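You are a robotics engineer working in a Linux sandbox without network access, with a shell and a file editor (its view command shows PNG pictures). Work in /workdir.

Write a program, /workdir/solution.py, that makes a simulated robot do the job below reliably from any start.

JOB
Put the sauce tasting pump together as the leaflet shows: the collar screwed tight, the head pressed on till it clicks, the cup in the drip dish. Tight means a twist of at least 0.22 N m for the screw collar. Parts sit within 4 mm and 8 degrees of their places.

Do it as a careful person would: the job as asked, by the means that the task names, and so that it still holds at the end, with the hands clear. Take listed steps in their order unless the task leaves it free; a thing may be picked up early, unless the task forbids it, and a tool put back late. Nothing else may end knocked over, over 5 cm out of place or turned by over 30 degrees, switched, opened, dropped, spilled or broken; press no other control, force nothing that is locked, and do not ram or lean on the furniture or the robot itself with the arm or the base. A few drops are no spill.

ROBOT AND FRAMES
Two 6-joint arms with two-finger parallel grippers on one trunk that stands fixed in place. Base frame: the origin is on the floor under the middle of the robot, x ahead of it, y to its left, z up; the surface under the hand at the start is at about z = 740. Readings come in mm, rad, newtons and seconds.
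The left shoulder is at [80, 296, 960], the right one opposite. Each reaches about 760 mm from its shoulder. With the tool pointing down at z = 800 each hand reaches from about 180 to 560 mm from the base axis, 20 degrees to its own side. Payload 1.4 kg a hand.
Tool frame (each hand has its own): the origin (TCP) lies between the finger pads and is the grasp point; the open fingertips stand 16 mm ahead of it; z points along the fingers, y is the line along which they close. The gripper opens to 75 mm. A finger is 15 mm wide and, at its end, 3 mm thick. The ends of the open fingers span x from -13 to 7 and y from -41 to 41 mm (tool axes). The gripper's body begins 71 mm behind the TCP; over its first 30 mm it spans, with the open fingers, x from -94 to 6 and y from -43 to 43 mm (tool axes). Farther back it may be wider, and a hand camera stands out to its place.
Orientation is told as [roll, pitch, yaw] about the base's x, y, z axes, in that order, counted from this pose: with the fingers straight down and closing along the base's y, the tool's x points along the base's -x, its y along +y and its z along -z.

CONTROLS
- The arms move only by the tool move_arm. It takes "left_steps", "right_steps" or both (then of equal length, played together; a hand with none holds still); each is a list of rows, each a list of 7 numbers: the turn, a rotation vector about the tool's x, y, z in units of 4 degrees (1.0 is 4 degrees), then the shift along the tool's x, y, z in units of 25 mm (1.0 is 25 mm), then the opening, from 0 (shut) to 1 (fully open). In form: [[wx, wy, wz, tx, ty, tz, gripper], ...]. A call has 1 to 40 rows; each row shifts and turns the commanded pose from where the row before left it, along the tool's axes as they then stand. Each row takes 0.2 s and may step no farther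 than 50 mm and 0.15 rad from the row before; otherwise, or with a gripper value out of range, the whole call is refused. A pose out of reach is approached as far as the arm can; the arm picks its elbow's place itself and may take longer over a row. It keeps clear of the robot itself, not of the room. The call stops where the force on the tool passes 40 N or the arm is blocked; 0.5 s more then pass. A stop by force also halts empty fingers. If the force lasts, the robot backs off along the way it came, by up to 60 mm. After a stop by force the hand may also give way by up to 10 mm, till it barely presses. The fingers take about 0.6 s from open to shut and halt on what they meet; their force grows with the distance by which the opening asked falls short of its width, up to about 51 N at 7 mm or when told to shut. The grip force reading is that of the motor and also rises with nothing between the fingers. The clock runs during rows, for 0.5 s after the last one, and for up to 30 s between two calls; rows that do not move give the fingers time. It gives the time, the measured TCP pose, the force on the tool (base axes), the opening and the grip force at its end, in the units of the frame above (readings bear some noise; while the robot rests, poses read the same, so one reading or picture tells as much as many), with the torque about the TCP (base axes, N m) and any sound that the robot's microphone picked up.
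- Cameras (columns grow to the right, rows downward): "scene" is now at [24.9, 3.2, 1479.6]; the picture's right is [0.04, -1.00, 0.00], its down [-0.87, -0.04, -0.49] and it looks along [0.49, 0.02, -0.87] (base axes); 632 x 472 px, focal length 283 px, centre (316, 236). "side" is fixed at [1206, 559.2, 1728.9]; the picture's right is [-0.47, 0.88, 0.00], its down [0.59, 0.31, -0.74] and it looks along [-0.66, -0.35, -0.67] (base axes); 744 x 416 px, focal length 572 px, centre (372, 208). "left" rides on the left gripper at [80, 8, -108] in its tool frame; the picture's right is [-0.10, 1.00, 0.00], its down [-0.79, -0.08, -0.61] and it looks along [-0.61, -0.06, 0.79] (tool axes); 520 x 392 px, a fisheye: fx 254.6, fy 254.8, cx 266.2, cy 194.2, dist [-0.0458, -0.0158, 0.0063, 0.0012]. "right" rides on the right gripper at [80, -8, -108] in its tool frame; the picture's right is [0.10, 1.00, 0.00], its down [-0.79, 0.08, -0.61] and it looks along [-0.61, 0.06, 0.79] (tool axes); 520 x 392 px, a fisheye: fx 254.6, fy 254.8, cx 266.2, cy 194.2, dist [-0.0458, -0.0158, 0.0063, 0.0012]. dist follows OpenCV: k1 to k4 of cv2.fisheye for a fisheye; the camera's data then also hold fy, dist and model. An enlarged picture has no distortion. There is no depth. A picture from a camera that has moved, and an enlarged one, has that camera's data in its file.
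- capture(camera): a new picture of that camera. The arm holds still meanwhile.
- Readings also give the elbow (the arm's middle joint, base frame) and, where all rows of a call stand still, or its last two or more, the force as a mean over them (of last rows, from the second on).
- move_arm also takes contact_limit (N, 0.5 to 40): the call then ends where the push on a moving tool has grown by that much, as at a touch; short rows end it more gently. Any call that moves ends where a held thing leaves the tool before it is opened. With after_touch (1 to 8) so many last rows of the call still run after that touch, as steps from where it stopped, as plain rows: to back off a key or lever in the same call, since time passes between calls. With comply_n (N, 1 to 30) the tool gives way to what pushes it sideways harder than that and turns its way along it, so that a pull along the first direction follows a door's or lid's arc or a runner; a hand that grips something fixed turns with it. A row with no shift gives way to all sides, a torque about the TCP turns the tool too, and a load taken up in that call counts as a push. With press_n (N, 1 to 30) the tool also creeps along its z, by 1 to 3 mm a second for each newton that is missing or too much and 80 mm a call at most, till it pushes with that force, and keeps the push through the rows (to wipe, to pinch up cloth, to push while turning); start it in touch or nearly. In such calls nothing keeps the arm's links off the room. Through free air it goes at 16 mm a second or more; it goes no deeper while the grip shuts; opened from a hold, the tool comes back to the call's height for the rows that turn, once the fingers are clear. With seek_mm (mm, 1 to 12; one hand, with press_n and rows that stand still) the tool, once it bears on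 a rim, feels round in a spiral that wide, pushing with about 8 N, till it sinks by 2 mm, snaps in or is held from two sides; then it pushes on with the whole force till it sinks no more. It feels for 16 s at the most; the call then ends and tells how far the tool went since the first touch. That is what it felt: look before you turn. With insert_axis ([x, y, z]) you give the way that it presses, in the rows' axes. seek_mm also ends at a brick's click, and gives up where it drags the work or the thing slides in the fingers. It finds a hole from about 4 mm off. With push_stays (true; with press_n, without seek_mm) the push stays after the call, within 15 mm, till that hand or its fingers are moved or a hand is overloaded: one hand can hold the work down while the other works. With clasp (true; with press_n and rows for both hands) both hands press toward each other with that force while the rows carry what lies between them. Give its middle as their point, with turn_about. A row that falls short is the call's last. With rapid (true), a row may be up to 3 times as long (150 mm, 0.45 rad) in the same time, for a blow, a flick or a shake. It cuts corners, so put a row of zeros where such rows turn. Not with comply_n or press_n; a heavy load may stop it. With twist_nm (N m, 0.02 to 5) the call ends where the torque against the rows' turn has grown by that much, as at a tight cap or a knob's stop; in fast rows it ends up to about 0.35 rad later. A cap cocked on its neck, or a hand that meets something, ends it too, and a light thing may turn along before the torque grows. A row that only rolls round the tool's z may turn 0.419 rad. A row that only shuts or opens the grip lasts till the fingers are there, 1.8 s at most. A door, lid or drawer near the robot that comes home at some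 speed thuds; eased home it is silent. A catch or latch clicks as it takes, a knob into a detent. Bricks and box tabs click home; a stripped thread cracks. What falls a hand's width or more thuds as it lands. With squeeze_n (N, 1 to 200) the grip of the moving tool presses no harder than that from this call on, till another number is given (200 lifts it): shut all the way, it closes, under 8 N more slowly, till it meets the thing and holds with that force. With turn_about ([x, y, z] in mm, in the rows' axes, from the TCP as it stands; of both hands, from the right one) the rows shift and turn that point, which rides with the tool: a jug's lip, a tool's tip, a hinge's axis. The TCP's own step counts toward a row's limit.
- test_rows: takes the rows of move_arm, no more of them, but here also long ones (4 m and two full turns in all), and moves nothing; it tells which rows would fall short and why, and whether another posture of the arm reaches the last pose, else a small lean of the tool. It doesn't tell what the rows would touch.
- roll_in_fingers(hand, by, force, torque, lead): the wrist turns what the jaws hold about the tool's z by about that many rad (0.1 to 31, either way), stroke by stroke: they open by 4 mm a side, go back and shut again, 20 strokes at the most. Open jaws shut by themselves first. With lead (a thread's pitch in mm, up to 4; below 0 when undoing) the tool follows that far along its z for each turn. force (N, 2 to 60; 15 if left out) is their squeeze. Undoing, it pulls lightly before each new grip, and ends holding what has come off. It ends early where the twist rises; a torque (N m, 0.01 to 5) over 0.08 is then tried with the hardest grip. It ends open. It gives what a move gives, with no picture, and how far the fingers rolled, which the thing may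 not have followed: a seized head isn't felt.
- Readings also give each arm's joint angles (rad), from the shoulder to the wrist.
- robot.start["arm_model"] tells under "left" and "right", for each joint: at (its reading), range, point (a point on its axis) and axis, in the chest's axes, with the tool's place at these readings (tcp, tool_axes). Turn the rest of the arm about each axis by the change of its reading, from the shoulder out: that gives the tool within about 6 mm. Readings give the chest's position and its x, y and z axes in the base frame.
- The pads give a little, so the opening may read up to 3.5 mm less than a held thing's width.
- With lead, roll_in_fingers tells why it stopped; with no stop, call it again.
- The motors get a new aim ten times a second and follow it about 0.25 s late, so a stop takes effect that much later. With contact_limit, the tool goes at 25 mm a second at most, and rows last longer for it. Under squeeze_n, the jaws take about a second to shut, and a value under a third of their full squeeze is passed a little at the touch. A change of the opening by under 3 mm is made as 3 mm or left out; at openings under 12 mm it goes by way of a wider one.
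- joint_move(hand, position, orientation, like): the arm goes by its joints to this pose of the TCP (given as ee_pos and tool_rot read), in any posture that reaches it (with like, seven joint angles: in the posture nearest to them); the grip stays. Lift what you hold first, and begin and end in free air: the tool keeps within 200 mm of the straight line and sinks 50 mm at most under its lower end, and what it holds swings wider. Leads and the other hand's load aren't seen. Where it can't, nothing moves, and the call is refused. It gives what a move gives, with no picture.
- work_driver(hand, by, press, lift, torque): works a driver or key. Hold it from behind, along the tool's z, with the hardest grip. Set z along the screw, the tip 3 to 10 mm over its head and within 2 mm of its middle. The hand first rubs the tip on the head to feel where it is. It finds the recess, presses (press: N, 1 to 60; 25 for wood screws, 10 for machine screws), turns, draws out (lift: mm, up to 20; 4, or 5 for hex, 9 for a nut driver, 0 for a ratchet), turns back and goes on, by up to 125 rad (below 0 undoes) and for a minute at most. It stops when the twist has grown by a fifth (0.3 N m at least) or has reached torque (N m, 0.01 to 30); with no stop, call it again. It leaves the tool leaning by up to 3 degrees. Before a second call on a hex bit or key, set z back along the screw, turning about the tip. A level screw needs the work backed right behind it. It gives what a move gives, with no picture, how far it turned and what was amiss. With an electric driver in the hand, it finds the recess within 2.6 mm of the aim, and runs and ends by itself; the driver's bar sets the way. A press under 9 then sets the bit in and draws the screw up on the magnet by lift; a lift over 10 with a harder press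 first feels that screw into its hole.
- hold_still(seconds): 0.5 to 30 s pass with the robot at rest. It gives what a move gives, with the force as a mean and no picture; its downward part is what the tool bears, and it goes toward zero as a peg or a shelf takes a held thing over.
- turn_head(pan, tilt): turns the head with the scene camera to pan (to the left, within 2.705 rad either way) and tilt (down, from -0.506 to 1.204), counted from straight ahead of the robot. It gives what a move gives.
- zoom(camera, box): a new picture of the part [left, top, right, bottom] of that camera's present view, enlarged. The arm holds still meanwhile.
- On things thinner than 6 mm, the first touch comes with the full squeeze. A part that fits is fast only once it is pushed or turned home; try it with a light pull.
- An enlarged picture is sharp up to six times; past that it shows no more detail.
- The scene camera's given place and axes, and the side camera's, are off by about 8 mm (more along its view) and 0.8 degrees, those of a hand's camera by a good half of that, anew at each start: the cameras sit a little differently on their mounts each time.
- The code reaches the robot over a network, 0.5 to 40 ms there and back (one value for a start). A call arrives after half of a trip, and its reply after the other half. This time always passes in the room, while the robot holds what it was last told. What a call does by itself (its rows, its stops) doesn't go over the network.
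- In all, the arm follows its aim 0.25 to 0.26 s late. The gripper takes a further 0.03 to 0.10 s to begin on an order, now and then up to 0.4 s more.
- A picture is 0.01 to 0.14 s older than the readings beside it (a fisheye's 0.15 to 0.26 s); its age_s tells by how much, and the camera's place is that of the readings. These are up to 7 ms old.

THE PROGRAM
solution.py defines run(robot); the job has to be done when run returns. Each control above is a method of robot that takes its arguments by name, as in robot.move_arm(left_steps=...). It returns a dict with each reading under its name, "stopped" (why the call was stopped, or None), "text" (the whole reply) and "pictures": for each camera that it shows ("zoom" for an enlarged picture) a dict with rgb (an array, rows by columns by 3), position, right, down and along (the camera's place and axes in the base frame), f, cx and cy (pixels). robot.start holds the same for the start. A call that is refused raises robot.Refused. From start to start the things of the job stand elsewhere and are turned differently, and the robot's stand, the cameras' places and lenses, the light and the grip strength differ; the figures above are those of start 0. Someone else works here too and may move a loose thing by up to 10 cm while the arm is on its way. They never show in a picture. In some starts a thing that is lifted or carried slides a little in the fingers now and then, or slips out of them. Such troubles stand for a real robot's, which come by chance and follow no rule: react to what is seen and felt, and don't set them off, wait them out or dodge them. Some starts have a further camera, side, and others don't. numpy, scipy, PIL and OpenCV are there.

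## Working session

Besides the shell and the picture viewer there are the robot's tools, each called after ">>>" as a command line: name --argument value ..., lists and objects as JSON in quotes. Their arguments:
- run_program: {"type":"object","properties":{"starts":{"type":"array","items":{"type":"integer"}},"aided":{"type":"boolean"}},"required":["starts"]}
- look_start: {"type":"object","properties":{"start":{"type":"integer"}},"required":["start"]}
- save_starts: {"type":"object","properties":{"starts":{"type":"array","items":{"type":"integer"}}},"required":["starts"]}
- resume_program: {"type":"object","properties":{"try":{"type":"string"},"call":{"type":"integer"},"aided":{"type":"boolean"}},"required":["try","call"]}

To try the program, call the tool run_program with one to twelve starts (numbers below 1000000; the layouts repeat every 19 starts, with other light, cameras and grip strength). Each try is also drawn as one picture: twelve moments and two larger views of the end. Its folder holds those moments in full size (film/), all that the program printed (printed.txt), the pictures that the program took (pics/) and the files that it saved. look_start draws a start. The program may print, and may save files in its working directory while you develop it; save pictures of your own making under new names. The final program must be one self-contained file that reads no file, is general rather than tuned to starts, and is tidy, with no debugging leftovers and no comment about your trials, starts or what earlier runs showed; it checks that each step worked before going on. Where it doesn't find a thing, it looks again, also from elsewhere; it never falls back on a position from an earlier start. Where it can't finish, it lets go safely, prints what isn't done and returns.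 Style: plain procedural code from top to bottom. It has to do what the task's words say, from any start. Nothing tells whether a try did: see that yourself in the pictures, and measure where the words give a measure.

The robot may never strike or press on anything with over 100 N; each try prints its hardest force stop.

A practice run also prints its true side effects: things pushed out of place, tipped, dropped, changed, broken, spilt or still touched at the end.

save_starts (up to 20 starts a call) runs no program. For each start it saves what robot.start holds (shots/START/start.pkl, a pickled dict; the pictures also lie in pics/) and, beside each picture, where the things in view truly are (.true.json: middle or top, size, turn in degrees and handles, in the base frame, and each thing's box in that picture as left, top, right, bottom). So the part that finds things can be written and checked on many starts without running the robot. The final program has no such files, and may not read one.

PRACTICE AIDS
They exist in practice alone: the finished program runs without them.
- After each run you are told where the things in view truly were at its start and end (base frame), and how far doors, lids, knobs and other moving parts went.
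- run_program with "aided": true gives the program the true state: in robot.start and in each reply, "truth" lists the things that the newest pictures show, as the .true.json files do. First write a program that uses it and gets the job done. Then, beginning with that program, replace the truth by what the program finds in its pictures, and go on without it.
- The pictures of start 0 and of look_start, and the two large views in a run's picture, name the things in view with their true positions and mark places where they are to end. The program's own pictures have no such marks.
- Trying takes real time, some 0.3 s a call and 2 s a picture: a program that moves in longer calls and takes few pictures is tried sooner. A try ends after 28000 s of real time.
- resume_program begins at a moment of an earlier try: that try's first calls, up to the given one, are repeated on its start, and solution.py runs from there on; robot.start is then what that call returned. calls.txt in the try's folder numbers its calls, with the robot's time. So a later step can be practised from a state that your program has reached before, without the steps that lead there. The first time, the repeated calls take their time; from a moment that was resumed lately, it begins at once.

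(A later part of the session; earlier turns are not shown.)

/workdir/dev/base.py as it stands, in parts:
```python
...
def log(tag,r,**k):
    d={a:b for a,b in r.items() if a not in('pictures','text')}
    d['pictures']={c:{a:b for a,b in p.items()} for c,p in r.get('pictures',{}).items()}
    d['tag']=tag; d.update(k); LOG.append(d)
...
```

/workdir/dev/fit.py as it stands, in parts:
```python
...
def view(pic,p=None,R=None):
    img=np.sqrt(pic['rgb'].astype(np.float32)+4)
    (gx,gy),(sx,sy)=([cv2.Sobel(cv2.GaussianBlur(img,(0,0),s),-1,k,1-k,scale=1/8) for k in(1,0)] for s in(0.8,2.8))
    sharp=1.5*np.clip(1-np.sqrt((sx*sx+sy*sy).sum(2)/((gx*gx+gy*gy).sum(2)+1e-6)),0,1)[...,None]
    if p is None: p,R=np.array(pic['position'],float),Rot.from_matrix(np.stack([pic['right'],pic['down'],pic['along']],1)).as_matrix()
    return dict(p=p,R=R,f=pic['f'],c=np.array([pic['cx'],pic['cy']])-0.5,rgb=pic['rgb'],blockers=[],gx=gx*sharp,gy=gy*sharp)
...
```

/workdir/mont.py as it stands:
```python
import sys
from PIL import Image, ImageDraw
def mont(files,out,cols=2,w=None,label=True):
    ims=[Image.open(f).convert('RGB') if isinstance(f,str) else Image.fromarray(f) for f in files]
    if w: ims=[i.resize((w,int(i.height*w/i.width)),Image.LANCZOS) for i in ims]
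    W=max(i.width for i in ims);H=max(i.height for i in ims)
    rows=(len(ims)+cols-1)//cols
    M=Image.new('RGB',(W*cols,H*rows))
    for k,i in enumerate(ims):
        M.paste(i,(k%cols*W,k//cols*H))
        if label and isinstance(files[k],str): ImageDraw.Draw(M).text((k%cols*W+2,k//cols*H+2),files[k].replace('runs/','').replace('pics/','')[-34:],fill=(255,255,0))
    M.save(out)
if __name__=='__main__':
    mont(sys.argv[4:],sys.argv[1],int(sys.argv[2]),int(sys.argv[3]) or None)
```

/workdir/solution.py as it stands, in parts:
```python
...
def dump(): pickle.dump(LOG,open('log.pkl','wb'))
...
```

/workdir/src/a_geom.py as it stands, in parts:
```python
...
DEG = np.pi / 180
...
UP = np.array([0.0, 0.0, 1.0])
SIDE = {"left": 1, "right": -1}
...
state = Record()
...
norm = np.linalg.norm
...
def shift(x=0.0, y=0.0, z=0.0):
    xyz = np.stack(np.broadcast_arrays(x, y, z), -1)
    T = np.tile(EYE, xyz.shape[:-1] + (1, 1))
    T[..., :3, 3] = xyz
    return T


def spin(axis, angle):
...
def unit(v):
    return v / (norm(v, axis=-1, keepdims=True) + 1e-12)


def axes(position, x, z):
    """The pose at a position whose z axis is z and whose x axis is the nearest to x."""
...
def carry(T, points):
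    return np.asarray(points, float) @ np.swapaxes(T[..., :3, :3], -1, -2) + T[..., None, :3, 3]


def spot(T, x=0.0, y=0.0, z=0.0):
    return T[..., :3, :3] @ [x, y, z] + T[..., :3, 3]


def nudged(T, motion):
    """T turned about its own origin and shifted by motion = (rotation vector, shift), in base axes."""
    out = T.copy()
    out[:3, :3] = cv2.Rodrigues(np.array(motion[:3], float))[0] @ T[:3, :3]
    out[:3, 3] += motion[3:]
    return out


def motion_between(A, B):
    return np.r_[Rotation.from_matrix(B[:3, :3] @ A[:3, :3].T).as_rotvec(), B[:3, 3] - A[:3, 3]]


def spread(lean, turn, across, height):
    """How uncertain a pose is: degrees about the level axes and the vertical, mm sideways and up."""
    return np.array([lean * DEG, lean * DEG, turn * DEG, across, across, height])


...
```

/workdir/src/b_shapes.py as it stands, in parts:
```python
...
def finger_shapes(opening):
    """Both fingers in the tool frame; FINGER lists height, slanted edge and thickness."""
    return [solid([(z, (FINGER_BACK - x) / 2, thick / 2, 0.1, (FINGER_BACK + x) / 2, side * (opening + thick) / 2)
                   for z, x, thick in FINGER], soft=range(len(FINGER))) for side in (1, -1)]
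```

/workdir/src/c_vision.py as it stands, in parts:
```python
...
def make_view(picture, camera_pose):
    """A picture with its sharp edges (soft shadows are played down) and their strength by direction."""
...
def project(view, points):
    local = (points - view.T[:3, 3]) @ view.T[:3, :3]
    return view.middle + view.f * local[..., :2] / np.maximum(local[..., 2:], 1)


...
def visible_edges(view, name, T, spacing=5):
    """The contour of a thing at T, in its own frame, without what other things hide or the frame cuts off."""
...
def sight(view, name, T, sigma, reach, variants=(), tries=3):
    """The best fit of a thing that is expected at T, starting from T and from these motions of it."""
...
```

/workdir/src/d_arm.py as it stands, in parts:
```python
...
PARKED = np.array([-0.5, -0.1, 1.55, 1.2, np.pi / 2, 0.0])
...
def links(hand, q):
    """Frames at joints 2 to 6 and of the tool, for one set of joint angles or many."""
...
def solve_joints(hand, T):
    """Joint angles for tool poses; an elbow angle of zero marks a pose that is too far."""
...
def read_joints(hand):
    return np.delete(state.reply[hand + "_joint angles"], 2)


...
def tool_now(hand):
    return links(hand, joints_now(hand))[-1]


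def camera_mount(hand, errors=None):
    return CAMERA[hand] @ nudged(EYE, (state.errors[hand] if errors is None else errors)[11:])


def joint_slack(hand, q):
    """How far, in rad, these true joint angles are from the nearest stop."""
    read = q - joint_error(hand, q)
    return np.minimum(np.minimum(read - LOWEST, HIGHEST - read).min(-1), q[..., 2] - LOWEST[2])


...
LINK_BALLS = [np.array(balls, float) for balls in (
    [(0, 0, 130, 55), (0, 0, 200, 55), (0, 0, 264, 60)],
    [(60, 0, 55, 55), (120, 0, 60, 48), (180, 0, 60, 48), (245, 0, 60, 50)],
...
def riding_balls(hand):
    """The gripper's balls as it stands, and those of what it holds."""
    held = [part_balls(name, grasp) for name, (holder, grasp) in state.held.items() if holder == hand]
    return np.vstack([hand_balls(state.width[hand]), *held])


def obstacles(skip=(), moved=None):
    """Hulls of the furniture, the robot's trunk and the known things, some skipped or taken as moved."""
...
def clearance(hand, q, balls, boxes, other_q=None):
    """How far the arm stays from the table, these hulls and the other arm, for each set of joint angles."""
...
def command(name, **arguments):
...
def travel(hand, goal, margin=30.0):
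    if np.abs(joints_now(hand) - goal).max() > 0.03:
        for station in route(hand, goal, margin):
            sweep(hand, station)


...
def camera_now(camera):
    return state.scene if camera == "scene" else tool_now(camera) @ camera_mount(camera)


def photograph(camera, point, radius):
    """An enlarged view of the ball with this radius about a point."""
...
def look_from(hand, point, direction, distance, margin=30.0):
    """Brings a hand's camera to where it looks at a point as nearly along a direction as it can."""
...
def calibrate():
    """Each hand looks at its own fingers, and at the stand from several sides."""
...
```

```bash
cd /workdir/src && python3 - <<'E'
s=open('a_geom.py').read()
s=s.replace('''    return np.r_[Rotation.from_matrix(B[:3, :3] @ A[:3, :3].T).as_rotvec(), B[:3, 3] - A[:3, 3]]
''','''    R = B[:3, :3] @ A[:3, :3].T
    sine = (R - R.T)[[2, 0, 1], [1, 2, 0]] / 2
    return np.concatenate([unit(sine) * np.arctan2(norm(sine), (np.trace(R) - 1) / 2), B[:3, 3] - A[:3, 3]])
''')
s=s.replace('''    out[:3, :3] = cv2.Rodrigues(np.array(motion[:3], float))[0] @ T[:3, :3]
''','''    out[:3, :3] = cv2.Rodrigues(np.array(motion[:3], float))[0] @ T[:3, :3]
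''')
open('a_geom.py','w').write(s)
E
cat > z_debug.py <<'E'
import pickle, time, traceback
np.set_printoptions(precision=2, suppress=True, linewidth=170)
LOG = []
NAMES = {"square pump jar": "jar", "pump barrel": "barrel", "valve ball": "ball", "pump spring": "spring", "pump piston": "piston",
         "screw collar": "collar", "pump head": "head", "drip dish": "dish", "tasting cup": "cup", "pump stand": "stand",
         "drying board": "board", "pump leaflet": "leaflet"}
def truth_pose(t):
    n = NAMES[t["name"]]; c = np.array(t["centre"]); yaw = t["yaw"] * DEG; tilt = t["tilt"] * DEG
    if n == "stand": return shift(c[0], c[1], 740) @ spin("z", yaw + 90 * DEG) @ shift(33)
    if n == "board": return shift(c[0], c[1], 740) @ spin("z", yaw + 90 * DEG)
    if n == "leaflet": return shift(c[0], c[1], 740) @ spin("z", yaw + 90 * DEG) @ shift(-96)
    if n == "ball": return shift(*c)
    if n == "head": return shift(*c) @ spin("z", yaw - 90 * DEG) @ shift(-28.3, 0, -16)
    if tilt > 0.8: return shift(*c) @ spin("z", yaw - 90 * DEG) @ spin("y", tilt) @ shift(z=-t["size"][2] / 2)
    return shift(*c) @ spin("z", yaw) @ shift(z=-t["size"][2] / 2)
def draw(view, items, scale=1, gamma=0.8):
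    im = cv2.resize((255 * (view.rgb / 255.) ** gamma).astype(np.uint8), None, fx=scale, fy=scale, interpolation=cv2.INTER_CUBIC)
    for name, T, *col in items:
        for u in project(view, carry(T, visible_edges(view, name, T)[0])):
            cv2.circle(im, tuple(int(round(((a + .5) * scale - .5) * 16)) for a in u), 13, col[0] if col else (255, 0, 255), -1, cv2.LINE_AA, 4)
    return im
class Spy:
    def __init__(self, robot): self.r = robot; self.start = robot.start; self.Refused = robot.Refused; self.calls = 0; self.truth = {}
    def __getattr__(self, name):
        def f(**k):
            r = getattr(self.r, name)(**k); self.calls += 1
            for t in r.get("truth", []):
                if t["name"] in NAMES: self.truth[NAMES[t["name"]]] = t
            if name == "zoom":
                p = r["pictures"]["zoom"]
                LOG.append(dict(camera=k["camera"], call=self.calls, pic={a: b for a, b in p.items() if a != "rgb"}, truth=r.get("truth"),
                                reply={a: b for a, b in state.reply.items() if a not in ("pictures", "text", "truth")}, tag=getattr(state, "tag", ""),
                                poses=dict(state.poses), held=dict(state.held), errors=dict(state.errors), scene=getattr(state, "scene", None)))
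            elif r.get("stopped") or "out of reach" in r["text"] or "sound" in r["text"]:
                print("   !!", self.calls, name, r.get("stopped"), [l for l in r["text"].split("\n") if "reach" in l or "sound" in l])
            return r
        return f
E
cat > y_collect.py <<'E'
PARTS = ["jar", "barrel", "ball", "spring", "piston", "collar", "head", "dish", "cup"]
def run(robot):
    robot = Spy(robot)
    state.robot, state.reply, state.poses, state.held = robot, robot.start, {}, {}
    state.errors = {h: np.zeros(17) for h in SIDE}; state.grip = {h: 1.0 for h in SIDE}; state.width = {h: 75.0 for h in SIDE}
    try:
        for h in SIDE: travel(h, PARKED)
        command("turn_head", pan=0, tilt=1.05)
        p = robot.capture(camera="scene")["pictures"]["scene"]
        state.scene = axes(p["position"], p["right"], p["along"])
        state.tag = "wide"; photograph("scene", np.array([450, 0, 740.]), 300)
        T = {n: truth_pose(t) for n, t in robot.truth.items()}
        state.tag = "stand"; photograph("scene", spot(T["stand"], -30, 0, 15), 110)
        state.tag = "leaflet"; photograph("scene", spot(T["stand"], 120, 200, 130), 240)
        state.tag = "tile"
        for x in (-160, 60):
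            for y in (-400, -130, 130, 400): photograph("scene", spot(T["stand"], x, y), 150)
        state.poses = {n: truth_pose(t) for n, t in robot.truth.items()}
        state.tag = "cal"; t0 = time.time(); calibrate()
        for h in SIDE: print(h, state.errors[h][:14] / DEG, state.errors[h][14:])
        print(motion_between(T["stand"], state.poses["stand"]), round(time.time() - t0))
        for h, names in (("left", ["barrel", "ball", "spring", "piston", "head", "board"]), ("right", ["jar", "collar", "dish", "cup"])):
            for n in names:
                if n not in robot.truth: continue
                state.tag = n; X = np.array(robot.truth[n]["centre"]); out = unit((X - [60, 300 * SIDE[h], 0]) * [1, 1, 0])
                for d, dist, rad in ((out * .25 - UP, 220, 90), (out * 1.2 - UP, 180, 35 + max(robot.truth[n]["size"]) / 2.5)):
                    if n == "board": dist, rad = 300, 150
                    look_from(h, X, d, dist); photograph(h, X, rad)
            travel(h, PARKED)
    except Exception: traceback.print_exc()
    pickle.dump((LOG, state.errors, state.poses), open("log.pkl", "wb"))
E
cat a_geom.py b_shapes.py c_vision.py d_arm.py z_debug.py y_collect.py > ../solution.py; df -h /workdir | tail -1; ls ../runs/008_start0/pics | head; du -sh ../runs
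```

```text
/dev/vda        252G  2.4G   79G   3% /
000_left.json
000_left.png
000_right.json
000_right.png
000_scene.json
000_scene.png
000_side.json
000_side.png
007_zoom.json
007_zoom.png
444M	../runs
```

>>> run_program --starts '[0,4]' --aided true

```text
start 0: the program ran to its end; ended at 8 s after 15 calls; force stops 0; side effects: none; picture: runs/009_start0/film.png
truly, at the start (base frame, mm): square pump jar middle [346.0, -279.0, 792.0], turned 164.0 degrees; pump barrel middle [432.0, 206.0, 761.0], turned 148.0 degrees; valve ball middle [296.0, 395.0, 746.0], turned 151.0 degrees; pump spring middle [536.0, 251.0, 758.0], turned 106.0 degrees; pump piston middle [346.0, 345.0, 781.0], turned -146.0 degrees; drip dish middle [320.0, 47.0, 748.0], turned 77.0 degrees; tasting cup middle [528.0, -211.0, 758.0], turned -43.0 degrees; screw collar middle [654.0, -68.0, 754.0], turned -55.0 degrees; pump head middle [322.0, 196.0, 762.0], turned -109.0 degrees; drying board middle [420.0, 295.0, 767.0], turned -90.0 degrees; pump stand middle [458.0, 50.0, 760.0], turned -90.0 degrees; pump leaflet middle [668.0, 262.0, 873.0], turned -91.0 degrees
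truly, at the end (base frame, mm): square pump jar middle [346.0, -279.0, 792.0], turned 164.0 degrees; pump barrel middle [432.0, 206.0, 761.0], turned 148.0 degrees; valve ball middle [296.0, 395.0, 746.0], turned 151.0 degrees; pump spring middle [536.0, 251.0, 758.0], turned 106.0 degrees; pump piston middle [346.0, 345.0, 781.0], turned -146.0 degrees; drip dish middle [320.0, 47.0, 748.0], turned 77.0 degrees; tasting cup middle [528.0, -211.0, 758.0], turned -43.0 degrees; screw collar middle [654.0, -68.0, 754.0], turned -55.0 degrees; pump head middle [322.0, 196.0, 762.0], turned -109.0 degrees; drying board middle [420.0, 295.0, 767.0], turned -90.0 degrees
Traceback (most recent call last):
  File "solution.py", line 862, in run
    state.tag = "cal"; t0 = time.time(); calibrate()
                                         ~~~~~~~~~^^
  File "solution.py", line 784, in calibrate
    look_from(hand, middle, (x, s * y, -1), 260 if count else 300, 30 if count else 55)
    ~~~~~~~~~^^^^^^^^^^^^^^^^^^^^^^^^^^^^^^^^^^^^^^^^^^^^^^^^^^^^^^^^^^^^^^^^^^^^^^^^^^
  File "solution.py", line 745, in look_from
    raise Trouble(f"the {hand} camera cannot get a view")
<run_path>.Trouble: the left camera cannot get a view

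start 4: the program ran to its end; ended at 7 s after 15 calls; force stops 0; side effects: none; picture: runs/009_start4/film.png
truly, at the start (base frame, mm): square pump jar middle [392.0, -282.0, 792.0], turned -96.0 degrees; pump barrel middle [456.0, 363.0, 753.0], turned -52.0 degrees; valve ball middle [312.0, 212.0, 754.0], turned -180.0 degrees; pump spring middle [299.0, -50.0, 758.0], turned -125.0 degrees; pump piston middle [351.0, 282.0, 773.0], turned -75.0 degrees; drip dish middle [533.0, -527.0, 748.0], turned -105.0 degrees; tasting cup middle [392.0, -476.0, 758.0], turned 7.0 degrees; screw collar middle [304.0, -111.0, 754.0], turned -90.0 degrees; pump head middle [343.0, 96.0, 764.0], turned 63.0 degrees; drying board middle [385.0, 123.0, 767.0], turned -91.0 degrees; pump stand middle [458.0, -100.0, 760.0], turned -90.0 degrees; pump leaflet middle [662.0, 113.0, 873.0], turned -91.0 degrees
truly, at the end (base frame, mm): square pump jar middle [392.0, -282.0, 792.0], turned -96.0 degrees; pump barrel middle [456.0, 363.0, 753.0], turned -52.0 degrees; valve ball middle [312.0, 212.0, 754.0], turned -180.0 degrees; pump spring middle [299.0, -50.0, 758.0], turned -125.0 degrees; pump piston middle [351.0, 282.0, 773.0], turned -75.0 degrees; drip dish middle [533.0, -527.0, 748.0], turned -105.0 degrees; tasting cup middle [392.0, -476.0, 758.0], turned 7.0 degrees; screw collar middle [304.0, -111.0, 754.0], turned -90.0 degrees; pump head middle [343.0, 96.0, 764.0], turned 63.0 degrees
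Traceback (most recent call last):
  File "solution.py", line 862, in run
    state.tag = "cal"; t0 = time.time(); calibrate()
                                         ~~~~~~~~~^^
  File "solution.py", line 784, in calibrate
    look_from(hand, middle, (x, s * y, -1), 260 if count else 300, 30 if count else 55)
    ~~~~~~~~~^^^^^^^^^^^^^^^^^^^^^^^^^^^^^^^^^^^^^^^^^^^^^^^^^^^^^^^^^^^^^^^^^^^^^^^^^^
  File "solution.py", line 745, in look_from
    raise Trouble(f"the {hand} camera cannot get a view")
<run_path>.Trouble: the left camera cannot get a view
```

```bash
cd /workdir && cat > off.py <<'E'
import glob,sys,json
for f in sorted(glob.glob('/workdir/src/[a-x]_*.py'))+['/workdir/src/z_debug.py']: exec(compile(open(f).read(),f,'exec'))
sys.path.insert(0,'/workdir')
from mont import mont
if 'PARTS' not in globals(): PARTS = ["jar", "barrel", "ball", "spring", "piston", "collar", "head", "dish", "cup"]
def load(run):
    L,errors,poses=pickle.load(open(f'/workdir/runs/{run}/log.pkl','rb'))[:3]
    for l,f in zip(L,sorted(glob.glob(f'/workdir/runs/{run}/pics/*zoom.png'))): l['file']=f
    state.errors,state.poses,state.held=errors,poses,{}; state.grip={h:1. for h in SIDE}
    if L: at(L[-1])
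    return L
def at(l):
    state.reply=l['reply']; state.width={h:l['reply'][h+'_opening'] for h in SIDE}; state.scene=l['scene']
def view_of(l,block=True):
    at(l); c=l['camera']; v=make_view(dict(l['pic'],rgb=cv2.imread(l['file'])[...,::-1].copy()),camera_now(c))
    if block:
        for n,T in state.poses.items(): v.blockers[n]=(SHAPES[n],T)
        for h in SIDE: v.blockers[h]=(finger_shapes(state.width[h])+HAND_SHAPE*(h!=c),tool_now(h))
    return v
def truths(L):
    return {NAMES[t['name']]:t for l in L for t in (l['truth'] or []) if t['name'] in NAMES}
E
python3 - <<'E'
exec(open('off.py').read())
L=load('009_start0'); print([l['tag'] for l in L], state.poses.keys())
hand='left'; point=spot(state.poses['stand'],-30,0,15); print(point)
count=700
looks = unit(unit(np.array([.3,-.2,-1])) + rng.normal(0, .15, (count, 3)))
ranges = 300 * rng.uniform(1, 1.35, count)
cameras = axes(point - looks * ranges[:, None], rng.normal(size=(count, 3)), looks)
T=cameras @ spin("x", -rng.uniform(20, 27, count) * DEG) @ inv(camera_mount(hand))
q = solve_joints(hand, T); good=joint_slack(hand,q)>.08; print(good.sum(), np.abs(links(hand,q[good])[-1]-T[good]).max() if good.any() else 0)
print(clearance(hand,q[good],riding_balls(hand),obstacles()))
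print((q<LOWEST).mean(0),(q>HIGHEST).mean(0))
E
```

```text
['wide', 'stand', 'leaflet', 'tile', 'tile', 'tile', 'tile', 'tile', 'tile', 'tile', 'tile'] dict_keys(['jar', 'barrel', 'ball', 'spring', 'piston', 'dish', 'cup', 'collar', 'head', 'stand', 'board'])
[461.  50. 755.]
319 1.0423804042147822e-09
[41.68 39.5  44.06 43.52 36.35 33.12 42.5  31.31 40.4  44.85 37.97 41.59 28.92 44.92 33.11 44.08 32.45 36.88 34.18 41.25 32.59 40.48 30.44 39.06 41.   30.13 32.89 32.64
 35.93 30.67 30.72 40.99 36.48 43.03 36.43 39.66 34.43 30.59 37.42 33.89 33.32 44.64 38.53 34.   31.67 43.06 42.27 44.94 29.89 42.89 45.   44.51 34.24 44.29 32.65 33.55
 38.88 37.7  43.54 39.22 44.73 42.84 40.2  29.88 33.6  43.35 43.12 35.31 43.59 37.88 31.85 36.86 29.86 36.34 19.65 31.38 30.79 39.65 38.38 43.15 45.   37.27 35.35 29.95
 44.38 41.78 33.57 32.62 32.52 37.94 29.84 33.04 43.21 29.55 33.21 29.15 38.96 45.   41.46 42.07 44.97 41.6  29.05 43.35 31.55 42.62 33.69 44.73 43.   40.63 44.99 32.62
 35.54 31.57 31.3  30.88 44.2  31.82 29.29 34.71 29.83 33.82 33.4  38.36 43.94 36.53 39.24 44.9  33.04 43.96 32.31 40.26 36.65 38.74 32.19 34.66 44.83 44.91 37.4  32.7
 34.61 36.63 33.28 29.72 31.09 29.58 44.98 35.03 29.51 44.42 36.58 37.09 31.79 31.68 28.98 44.68 29.36 33.08 35.86 38.6  31.93 34.18 36.16 41.44 35.05 41.73 39.24 35.58
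 29.07 42.71 43.38 32.19 39.24 29.47 43.26 31.19 38.91 29.35 34.93 31.79 38.54 36.01 44.08 35.02 31.92 32.23 37.7  29.25 34.11 35.28 41.   42.2  42.38 38.59 32.75 31.06
 44.98 44.98 44.33 41.85 35.59 30.25 44.3  44.13 32.28 39.53 29.02 36.34 40.4  36.   33.53 38.11 40.83 29.18 38.24 40.02 37.2  31.35 40.95 40.35 37.62 38.86 34.36 44.99
 35.06 36.65 30.46 38.28 32.14 43.3  43.06 37.84 30.41 32.17 31.3  34.28 44.99 43.19 44.87 31.15 32.78 29.89 43.98 41.51 13.72 29.74 44.96 41.49 39.5  42.14 41.61 31.12
 38.79 39.1  28.92 44.94 35.27 30.65 44.56 32.15 30.61 44.96 39.45 34.48 38.82 36.89 32.82 44.89 36.45 29.86 43.56 29.12 44.7  32.15 44.85 32.44 44.26 37.05 34.31 31.98
 39.84 43.36 43.16 33.49 29.72 36.25 34.05 31.01 36.29 42.15 31.93 44.86 31.   34.36 31.59 35.49 31.86 42.54 44.93 29.69 30.11 35.26 34.43 36.61 33.7  33.94 42.29 44.89
 43.58 31.42 40.02 31.9  30.53 31.44 37.55 31.1  44.59 38.81 30.91]
[0.   0.   0.2  0.   0.   0.15] [0.   0.   0.   0.23 0.   0.12]
```

```bash
cd /workdir/src && python3 - <<'E'
s=open('d_arm.py').read()
s=s.replace("[(0, 0, 130, 55), (0, 0, 200, 55), (0, 0, 264, 60)]","[(0, 0, 180, 55), (0, 0, 264, 60)]")
open('d_arm.py','w').write(s)
s=open('z_debug.py').read()
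s=s.replace("self.truth = {}","self.truth = {NAMES[t['name']]: t for t in robot.start.get('truth', []) if t['name'] in NAMES}")
open('z_debug.py','w').write(s)
s=open('y_collect.py').read()
s=s.replace('''        state.tag = "cal";''','''        if "leaflet" not in state.poses: state.poses["leaflet"] = T["stand"] @ shift(65, 230); print("no leaflet")
        state.tag = "cal";''')
open('y_collect.py','w').write(s)
E
cat a_geom.py b_shapes.py c_vision.py d_arm.py z_debug.py y_collect.py > ../solution.py
```

```text
(no output)
```

>>> run_program --starts '[0,4]' --aided true

```text
start 0: the program ran to its end; ended at 206 s after 141 calls; force stops 0; side effects: none; picture: runs/010_start0/film.png
truly, at the start (base frame, mm): square pump jar middle [346.0, -279.0, 792.0], turned 164.0 degrees; pump barrel middle [432.0, 206.0, 761.0], turned 148.0 degrees; valve ball middle [296.0, 395.0, 746.0], turned 151.0 degrees; pump spring middle [536.0, 251.0, 758.0], turned 106.0 degrees; pump piston middle [346.0, 345.0, 781.0], turned -146.0 degrees; drip dish middle [320.0, 47.0, 748.0], turned 77.0 degrees; tasting cup middle [528.0, -211.0, 758.0], turned -43.0 degrees; screw collar middle [654.0, -68.0, 754.0], turned -55.0 degrees; pump head middle [322.0, 196.0, 762.0], turned -109.0 degrees; drying board middle [420.0, 295.0, 767.0], turned -90.0 degrees; pump stand middle [458.0, 50.0, 760.0], turned -90.0 degrees; pump leaflet middle [668.0, 262.0, 873.0], turned -91.0 degrees
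truly, at the end (base frame, mm): square pump jar middle [346.0, -279.0, 792.0], turned 164.0 degrees; pump barrel middle [432.0, 206.0, 761.0], turned 148.0 degrees; valve ball middle [296.0, 395.0, 746.0], turned 151.0 degrees; pump spring middle [536.0, 251.0, 758.0], turned 106.0 degrees; pump piston middle [346.0, 345.0, 781.0], turned -146.0 degrees; drip dish middle [320.0, 47.0, 748.0], turned 77.0 degrees; tasting cup middle [528.0, -211.0, 758.0], turned -43.0 degrees; screw collar middle [654.0, -68.0, 754.0], turned -55.0 degrees; pump head middle [322.0, 196.0, 762.0], turned -109.0 degrees; drying board middle [420.0, 295.0, 767.0], turned -90.0 degrees; pump leaflet middle [668.0, 262.0, 873.0], turned -91.0 degrees
left [-1.41 -1.1   2.88  2.46  0.2   1.95  0.07 -0.43  0.89  0.28 -0.05  0.36 -0.62 -0.01] [ 1.17 -0.12  1.32]
right [ 1.35 -1.35  2.03 -0.94  0.9  -0.06  0.07 -0.29  0.84  0.35 -0.01  0.08  0.1   0.02] [-2.23  1.47  6.94]
[ 0.    0.    0.02 -6.3   8.91  0.  ] 55

start 4: the program ran to its end; ended at 201 s after 139 calls; force stops 0; side effects: none; picture: runs/010_start4/film.png
truly, at the start (base frame, mm): square pump jar middle [392.0, -282.0, 792.0], turned -96.0 degrees; pump barrel middle [456.0, 363.0, 753.0], turned -52.0 degrees; valve ball middle [312.0, 212.0, 754.0], turned -180.0 degrees; pump spring middle [299.0, -50.0, 758.0], turned -125.0 degrees; pump piston middle [351.0, 282.0, 773.0], turned -75.0 degrees; drip dish middle [533.0, -527.0, 748.0], turned -105.0 degrees; tasting cup middle [392.0, -476.0, 758.0], turned 7.0 degrees; screw collar middle [304.0, -111.0, 754.0], turned -90.0 degrees; pump head middle [343.0, 96.0, 764.0], turned 63.0 degrees; drying board middle [385.0, 123.0, 767.0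], turned -91.0 degrees; pump stand middle [458.0, -100.0, 760.0], turned -90.0 degrees; pump leaflet middle [662.0, 113.0, 873.0], turned -91.0 degrees
truly, at the end (base frame, mm): square pump jar middle [392.0, -282.0, 792.0], turned -96.0 degrees; pump barrel middle [456.0, 363.0, 753.0], turned -52.0 degrees; valve ball middle [312.0, 212.0, 754.0], turned -180.0 degrees; pump spring middle [299.0, -50.0, 758.0], turned -125.0 degrees; pump piston middle [351.0, 282.0, 773.0], turned -75.0 degrees; drip dish middle [533.0, -527.0, 748.0], turned -105.0 degrees; tasting cup middle [392.0, -476.0, 758.0], turned 7.0 degrees; screw collar middle [304.0, -111.0, 754.0], turned -90.0 degrees; pump head middle [343.0, 96.0, 764.0], turned 63.0 degrees
left [-0.28 -1.74  0.94  2.21  1.93 -0.65  0.15 -0.19  0.83  0.7  -0.05  0.03  0.1   0.28] [-0.2   3.27  7.06]
right [ 2.2  -0.08  1.47  0.37  2.15 -1.74  0.03 -0.59  0.72  0.13 -0.03  0.6  -0.01  0.24] [ 2.17 -4.48 13.24]
[ 0.    0.    0.02 -2.41 10.7   0.  ] 55
```

```bash
cd /workdir && cat > t.py <<'E'
exec(open('off.py').read())
ims=[]
for run in ('010_start0','010_start4'):
    L=load(run); T=truths(L); ST=state.poses['stand']
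    for l in L:
        if l['tag']!='cal': continue
        h=l['camera']; v=view_of(l)
        if abs(l['pic']['cy']-260)<150: continue
        s=sight(v,'stand',ST,spread(1,1,5,5),6)
        print(h,round(s.quality,2),np.degrees(motion_between(ST,s.T)[:3]),spot(s.T,-30,0,15)-spot(ST,-30,0,15),v.T[:3,2],read_joints(h))
        ims.append(draw(v,[('stand',s.T)]))
mont([ims[i] for i in(0,3,8,16,20,24)],'m.png',3,520)
E
python3 t.py
```

```text
left 0.87 [ 0.44  0.26 -0.  ] [-0.06 -0.23 -1.64] [ 0.33 -0.48 -0.81] [ 0.77  0.73  0.98  1.31  1.81 -0.48]
left 0.88 [-0.17  0.08 -0.3 ] [-0.69  0.38  0.26] [-0.43 -0.07 -0.9 ] [ 0.9   0.93  0.91  1.39  1.82 -1.66]
left 0.85 [0.26 0.25 0.1 ] [ 0.13 -1.31  0.99] [ 0.44 -0.43 -0.79] [ 0.92  0.71  1.29  0.98  2.02 -0.44]
left 0.78 [-0.63 -0.01  0.37] [-0.16  0.2  -0.17] [-0.13 -0.71 -0.7 ] [ 0.65  0.29  1.88  0.53  1.51 -1.45]
left 0.86 [-0.19  0.03 -0.16] [-0.65 -0.24 -0.7 ] [-0.42 -0.19 -0.89] [ 0.82  0.66  1.31  1.1   1.74 -1.78]
left 0.81 [-0.72 -0.34  0.27] [ 0.61  0.9  -0.02] [ 0.49 -0.68 -0.55] [ 0.66  0.46  1.56  0.69  1.59 -0.4 ]
left 0.91 [-0.16 -0.43 -0.12] [ 0.78 -0.24  0.48] [-0.13 -0.01 -0.99] [ 1.11  0.69  1.39  1.07  2.1  -1.47]
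right 0.88 [-0.01 -0.18  0.05] [-0.27  1.28 -1.47] [ 0.61 -0.07 -0.79] [0.47 0.55 1.41 0.89 1.32 1.25]
right 0.87 [0.44 0.05 0.15] [-0.9  -1.2  -1.15] [ 0.18 -0.47 -0.87] [0.56 1.   0.67 1.43 1.43 1.93]
right 0.86 [ 0.33 -0.01  0.19] [ 0.15 -0.16  0.28] [ 0.78  0.07 -0.62] [0.7  0.97 0.69 1.26 1.66 0.79]
right 0.81 [ 0.    0.27 -0.22] [ 1.18 -0.05 -1.58] [ 0.41  0.29 -0.86] [0.3  1.2  0.56 1.38 0.94 0.8 ]
right 0.89 [-0.15  0.23  0.24] [-0.13  0.16  1.16] [-0.43  0.2  -0.88] [ 0.94  0.9   0.9   1.28  1.71 -1.7 ]
right 0.81 [ 0.11  0.22 -0.17] [ 0.19  0.33 -0.29] [ 0.05  0.6  -0.8 ] [ 1.04  0.48  1.9   0.28  1.96 -1.29]
right 0.9 [ 0.67 -0.06  0.2 ] [ 0.67 -0.07  1.63] [-0.1  -0.18 -0.98] [ 1.14  0.82  1.28  1.02  2.15 -1.87]
left 0.86 [0.4  0.03 0.08] [ 0.43 -0.25  0.06] [-0.03 -0.42 -0.91] [ 1.13  0.69  1.24  0.93  1.97 -1.25]
left 0.89 [-0.14 -0.48 -0.38] [-0.2   0.47 -0.6 ] [-0.24  0.22 -0.95] [ 1.16  1.02  0.68  1.42  2.   -1.96]
left 0.84 [ 0.26 -0.04 -0.05] [-0.24 -0.38  0.27] [ 0.03 -0.09 -0.99] [ 1.2   0.67  1.72  0.37  2.16 -1.86]
left 0.78 [-0.58  0.09  0.39] [ 0.05  0.5  -0.18] [-0.13 -0.71 -0.7 ] [ 0.88  0.66  1.33  0.73  1.58 -1.17]
left 0.88 [ 0.74  0.17 -0.2 ] [-0.63 -0.12 -0.27] [-0.4  -0.09 -0.91] [ 1.    0.96  0.79  1.25  1.75 -1.86]
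left 0.79 [-0.54 -0.06  0.1 ] [ 0.2  -0.1   0.01] [ 0.49 -0.67 -0.56] [ 0.87  0.93  0.79  1.05  1.65 -0.14]
left 0.9 [-0.21 -0.47 -0.33] [0.21 0.12 0.03] [-0.11  0.15 -0.98] [ 1.19  0.93  0.93  1.19  2.12 -1.85]
right 0.87 [-0.02 -0.17  0.09] [-0.16  0.45 -0.5 ] [ 0.63  0.29 -0.72] [0.39 0.78 0.88 1.38 1.48 0.18]
right 0.86 [0.31 0.08 0.13] [-0.61 -1.64  0.14] [-0.39 -0.07 -0.92] [ 0.85  0.68  1.31  1.25  1.88 -1.81]
right 0.81 [-0.05 -0.04 -0.01] [ 0.    0.61 -0.1 ] [ 0.23  0.41 -0.88] [ 0.96  0.37  1.94  0.61  2.1  -0.99]
right 0.79 [ 0.09  0.13 -0.18] [ 0.65 -0.23  0.22] [ 0.13  0.77 -0.63] [ 0.39  0.54  1.36  1.07  1.36 -0.89]
right 0.83 [0.38 0.06 0.03] [ 0.28 -0.98  0.3 ] [-0.43  0.12 -0.89] [ 0.69  0.5   1.46  1.14  1.71 -1.95]
right 0.79 [-0.13  0.05 -0.14] [-0.3   1.24 -1.41] [ 0.07  0.61 -0.79] [ 0.76  0.02  2.48  0.04  1.79 -1.51]
right 0.89 [ 0.36 -0.46  0.27] [0.41 0.35 0.19] [-0.14 -0.12 -0.98] [ 1.01  0.35  1.92  0.82  2.08 -1.83]
```

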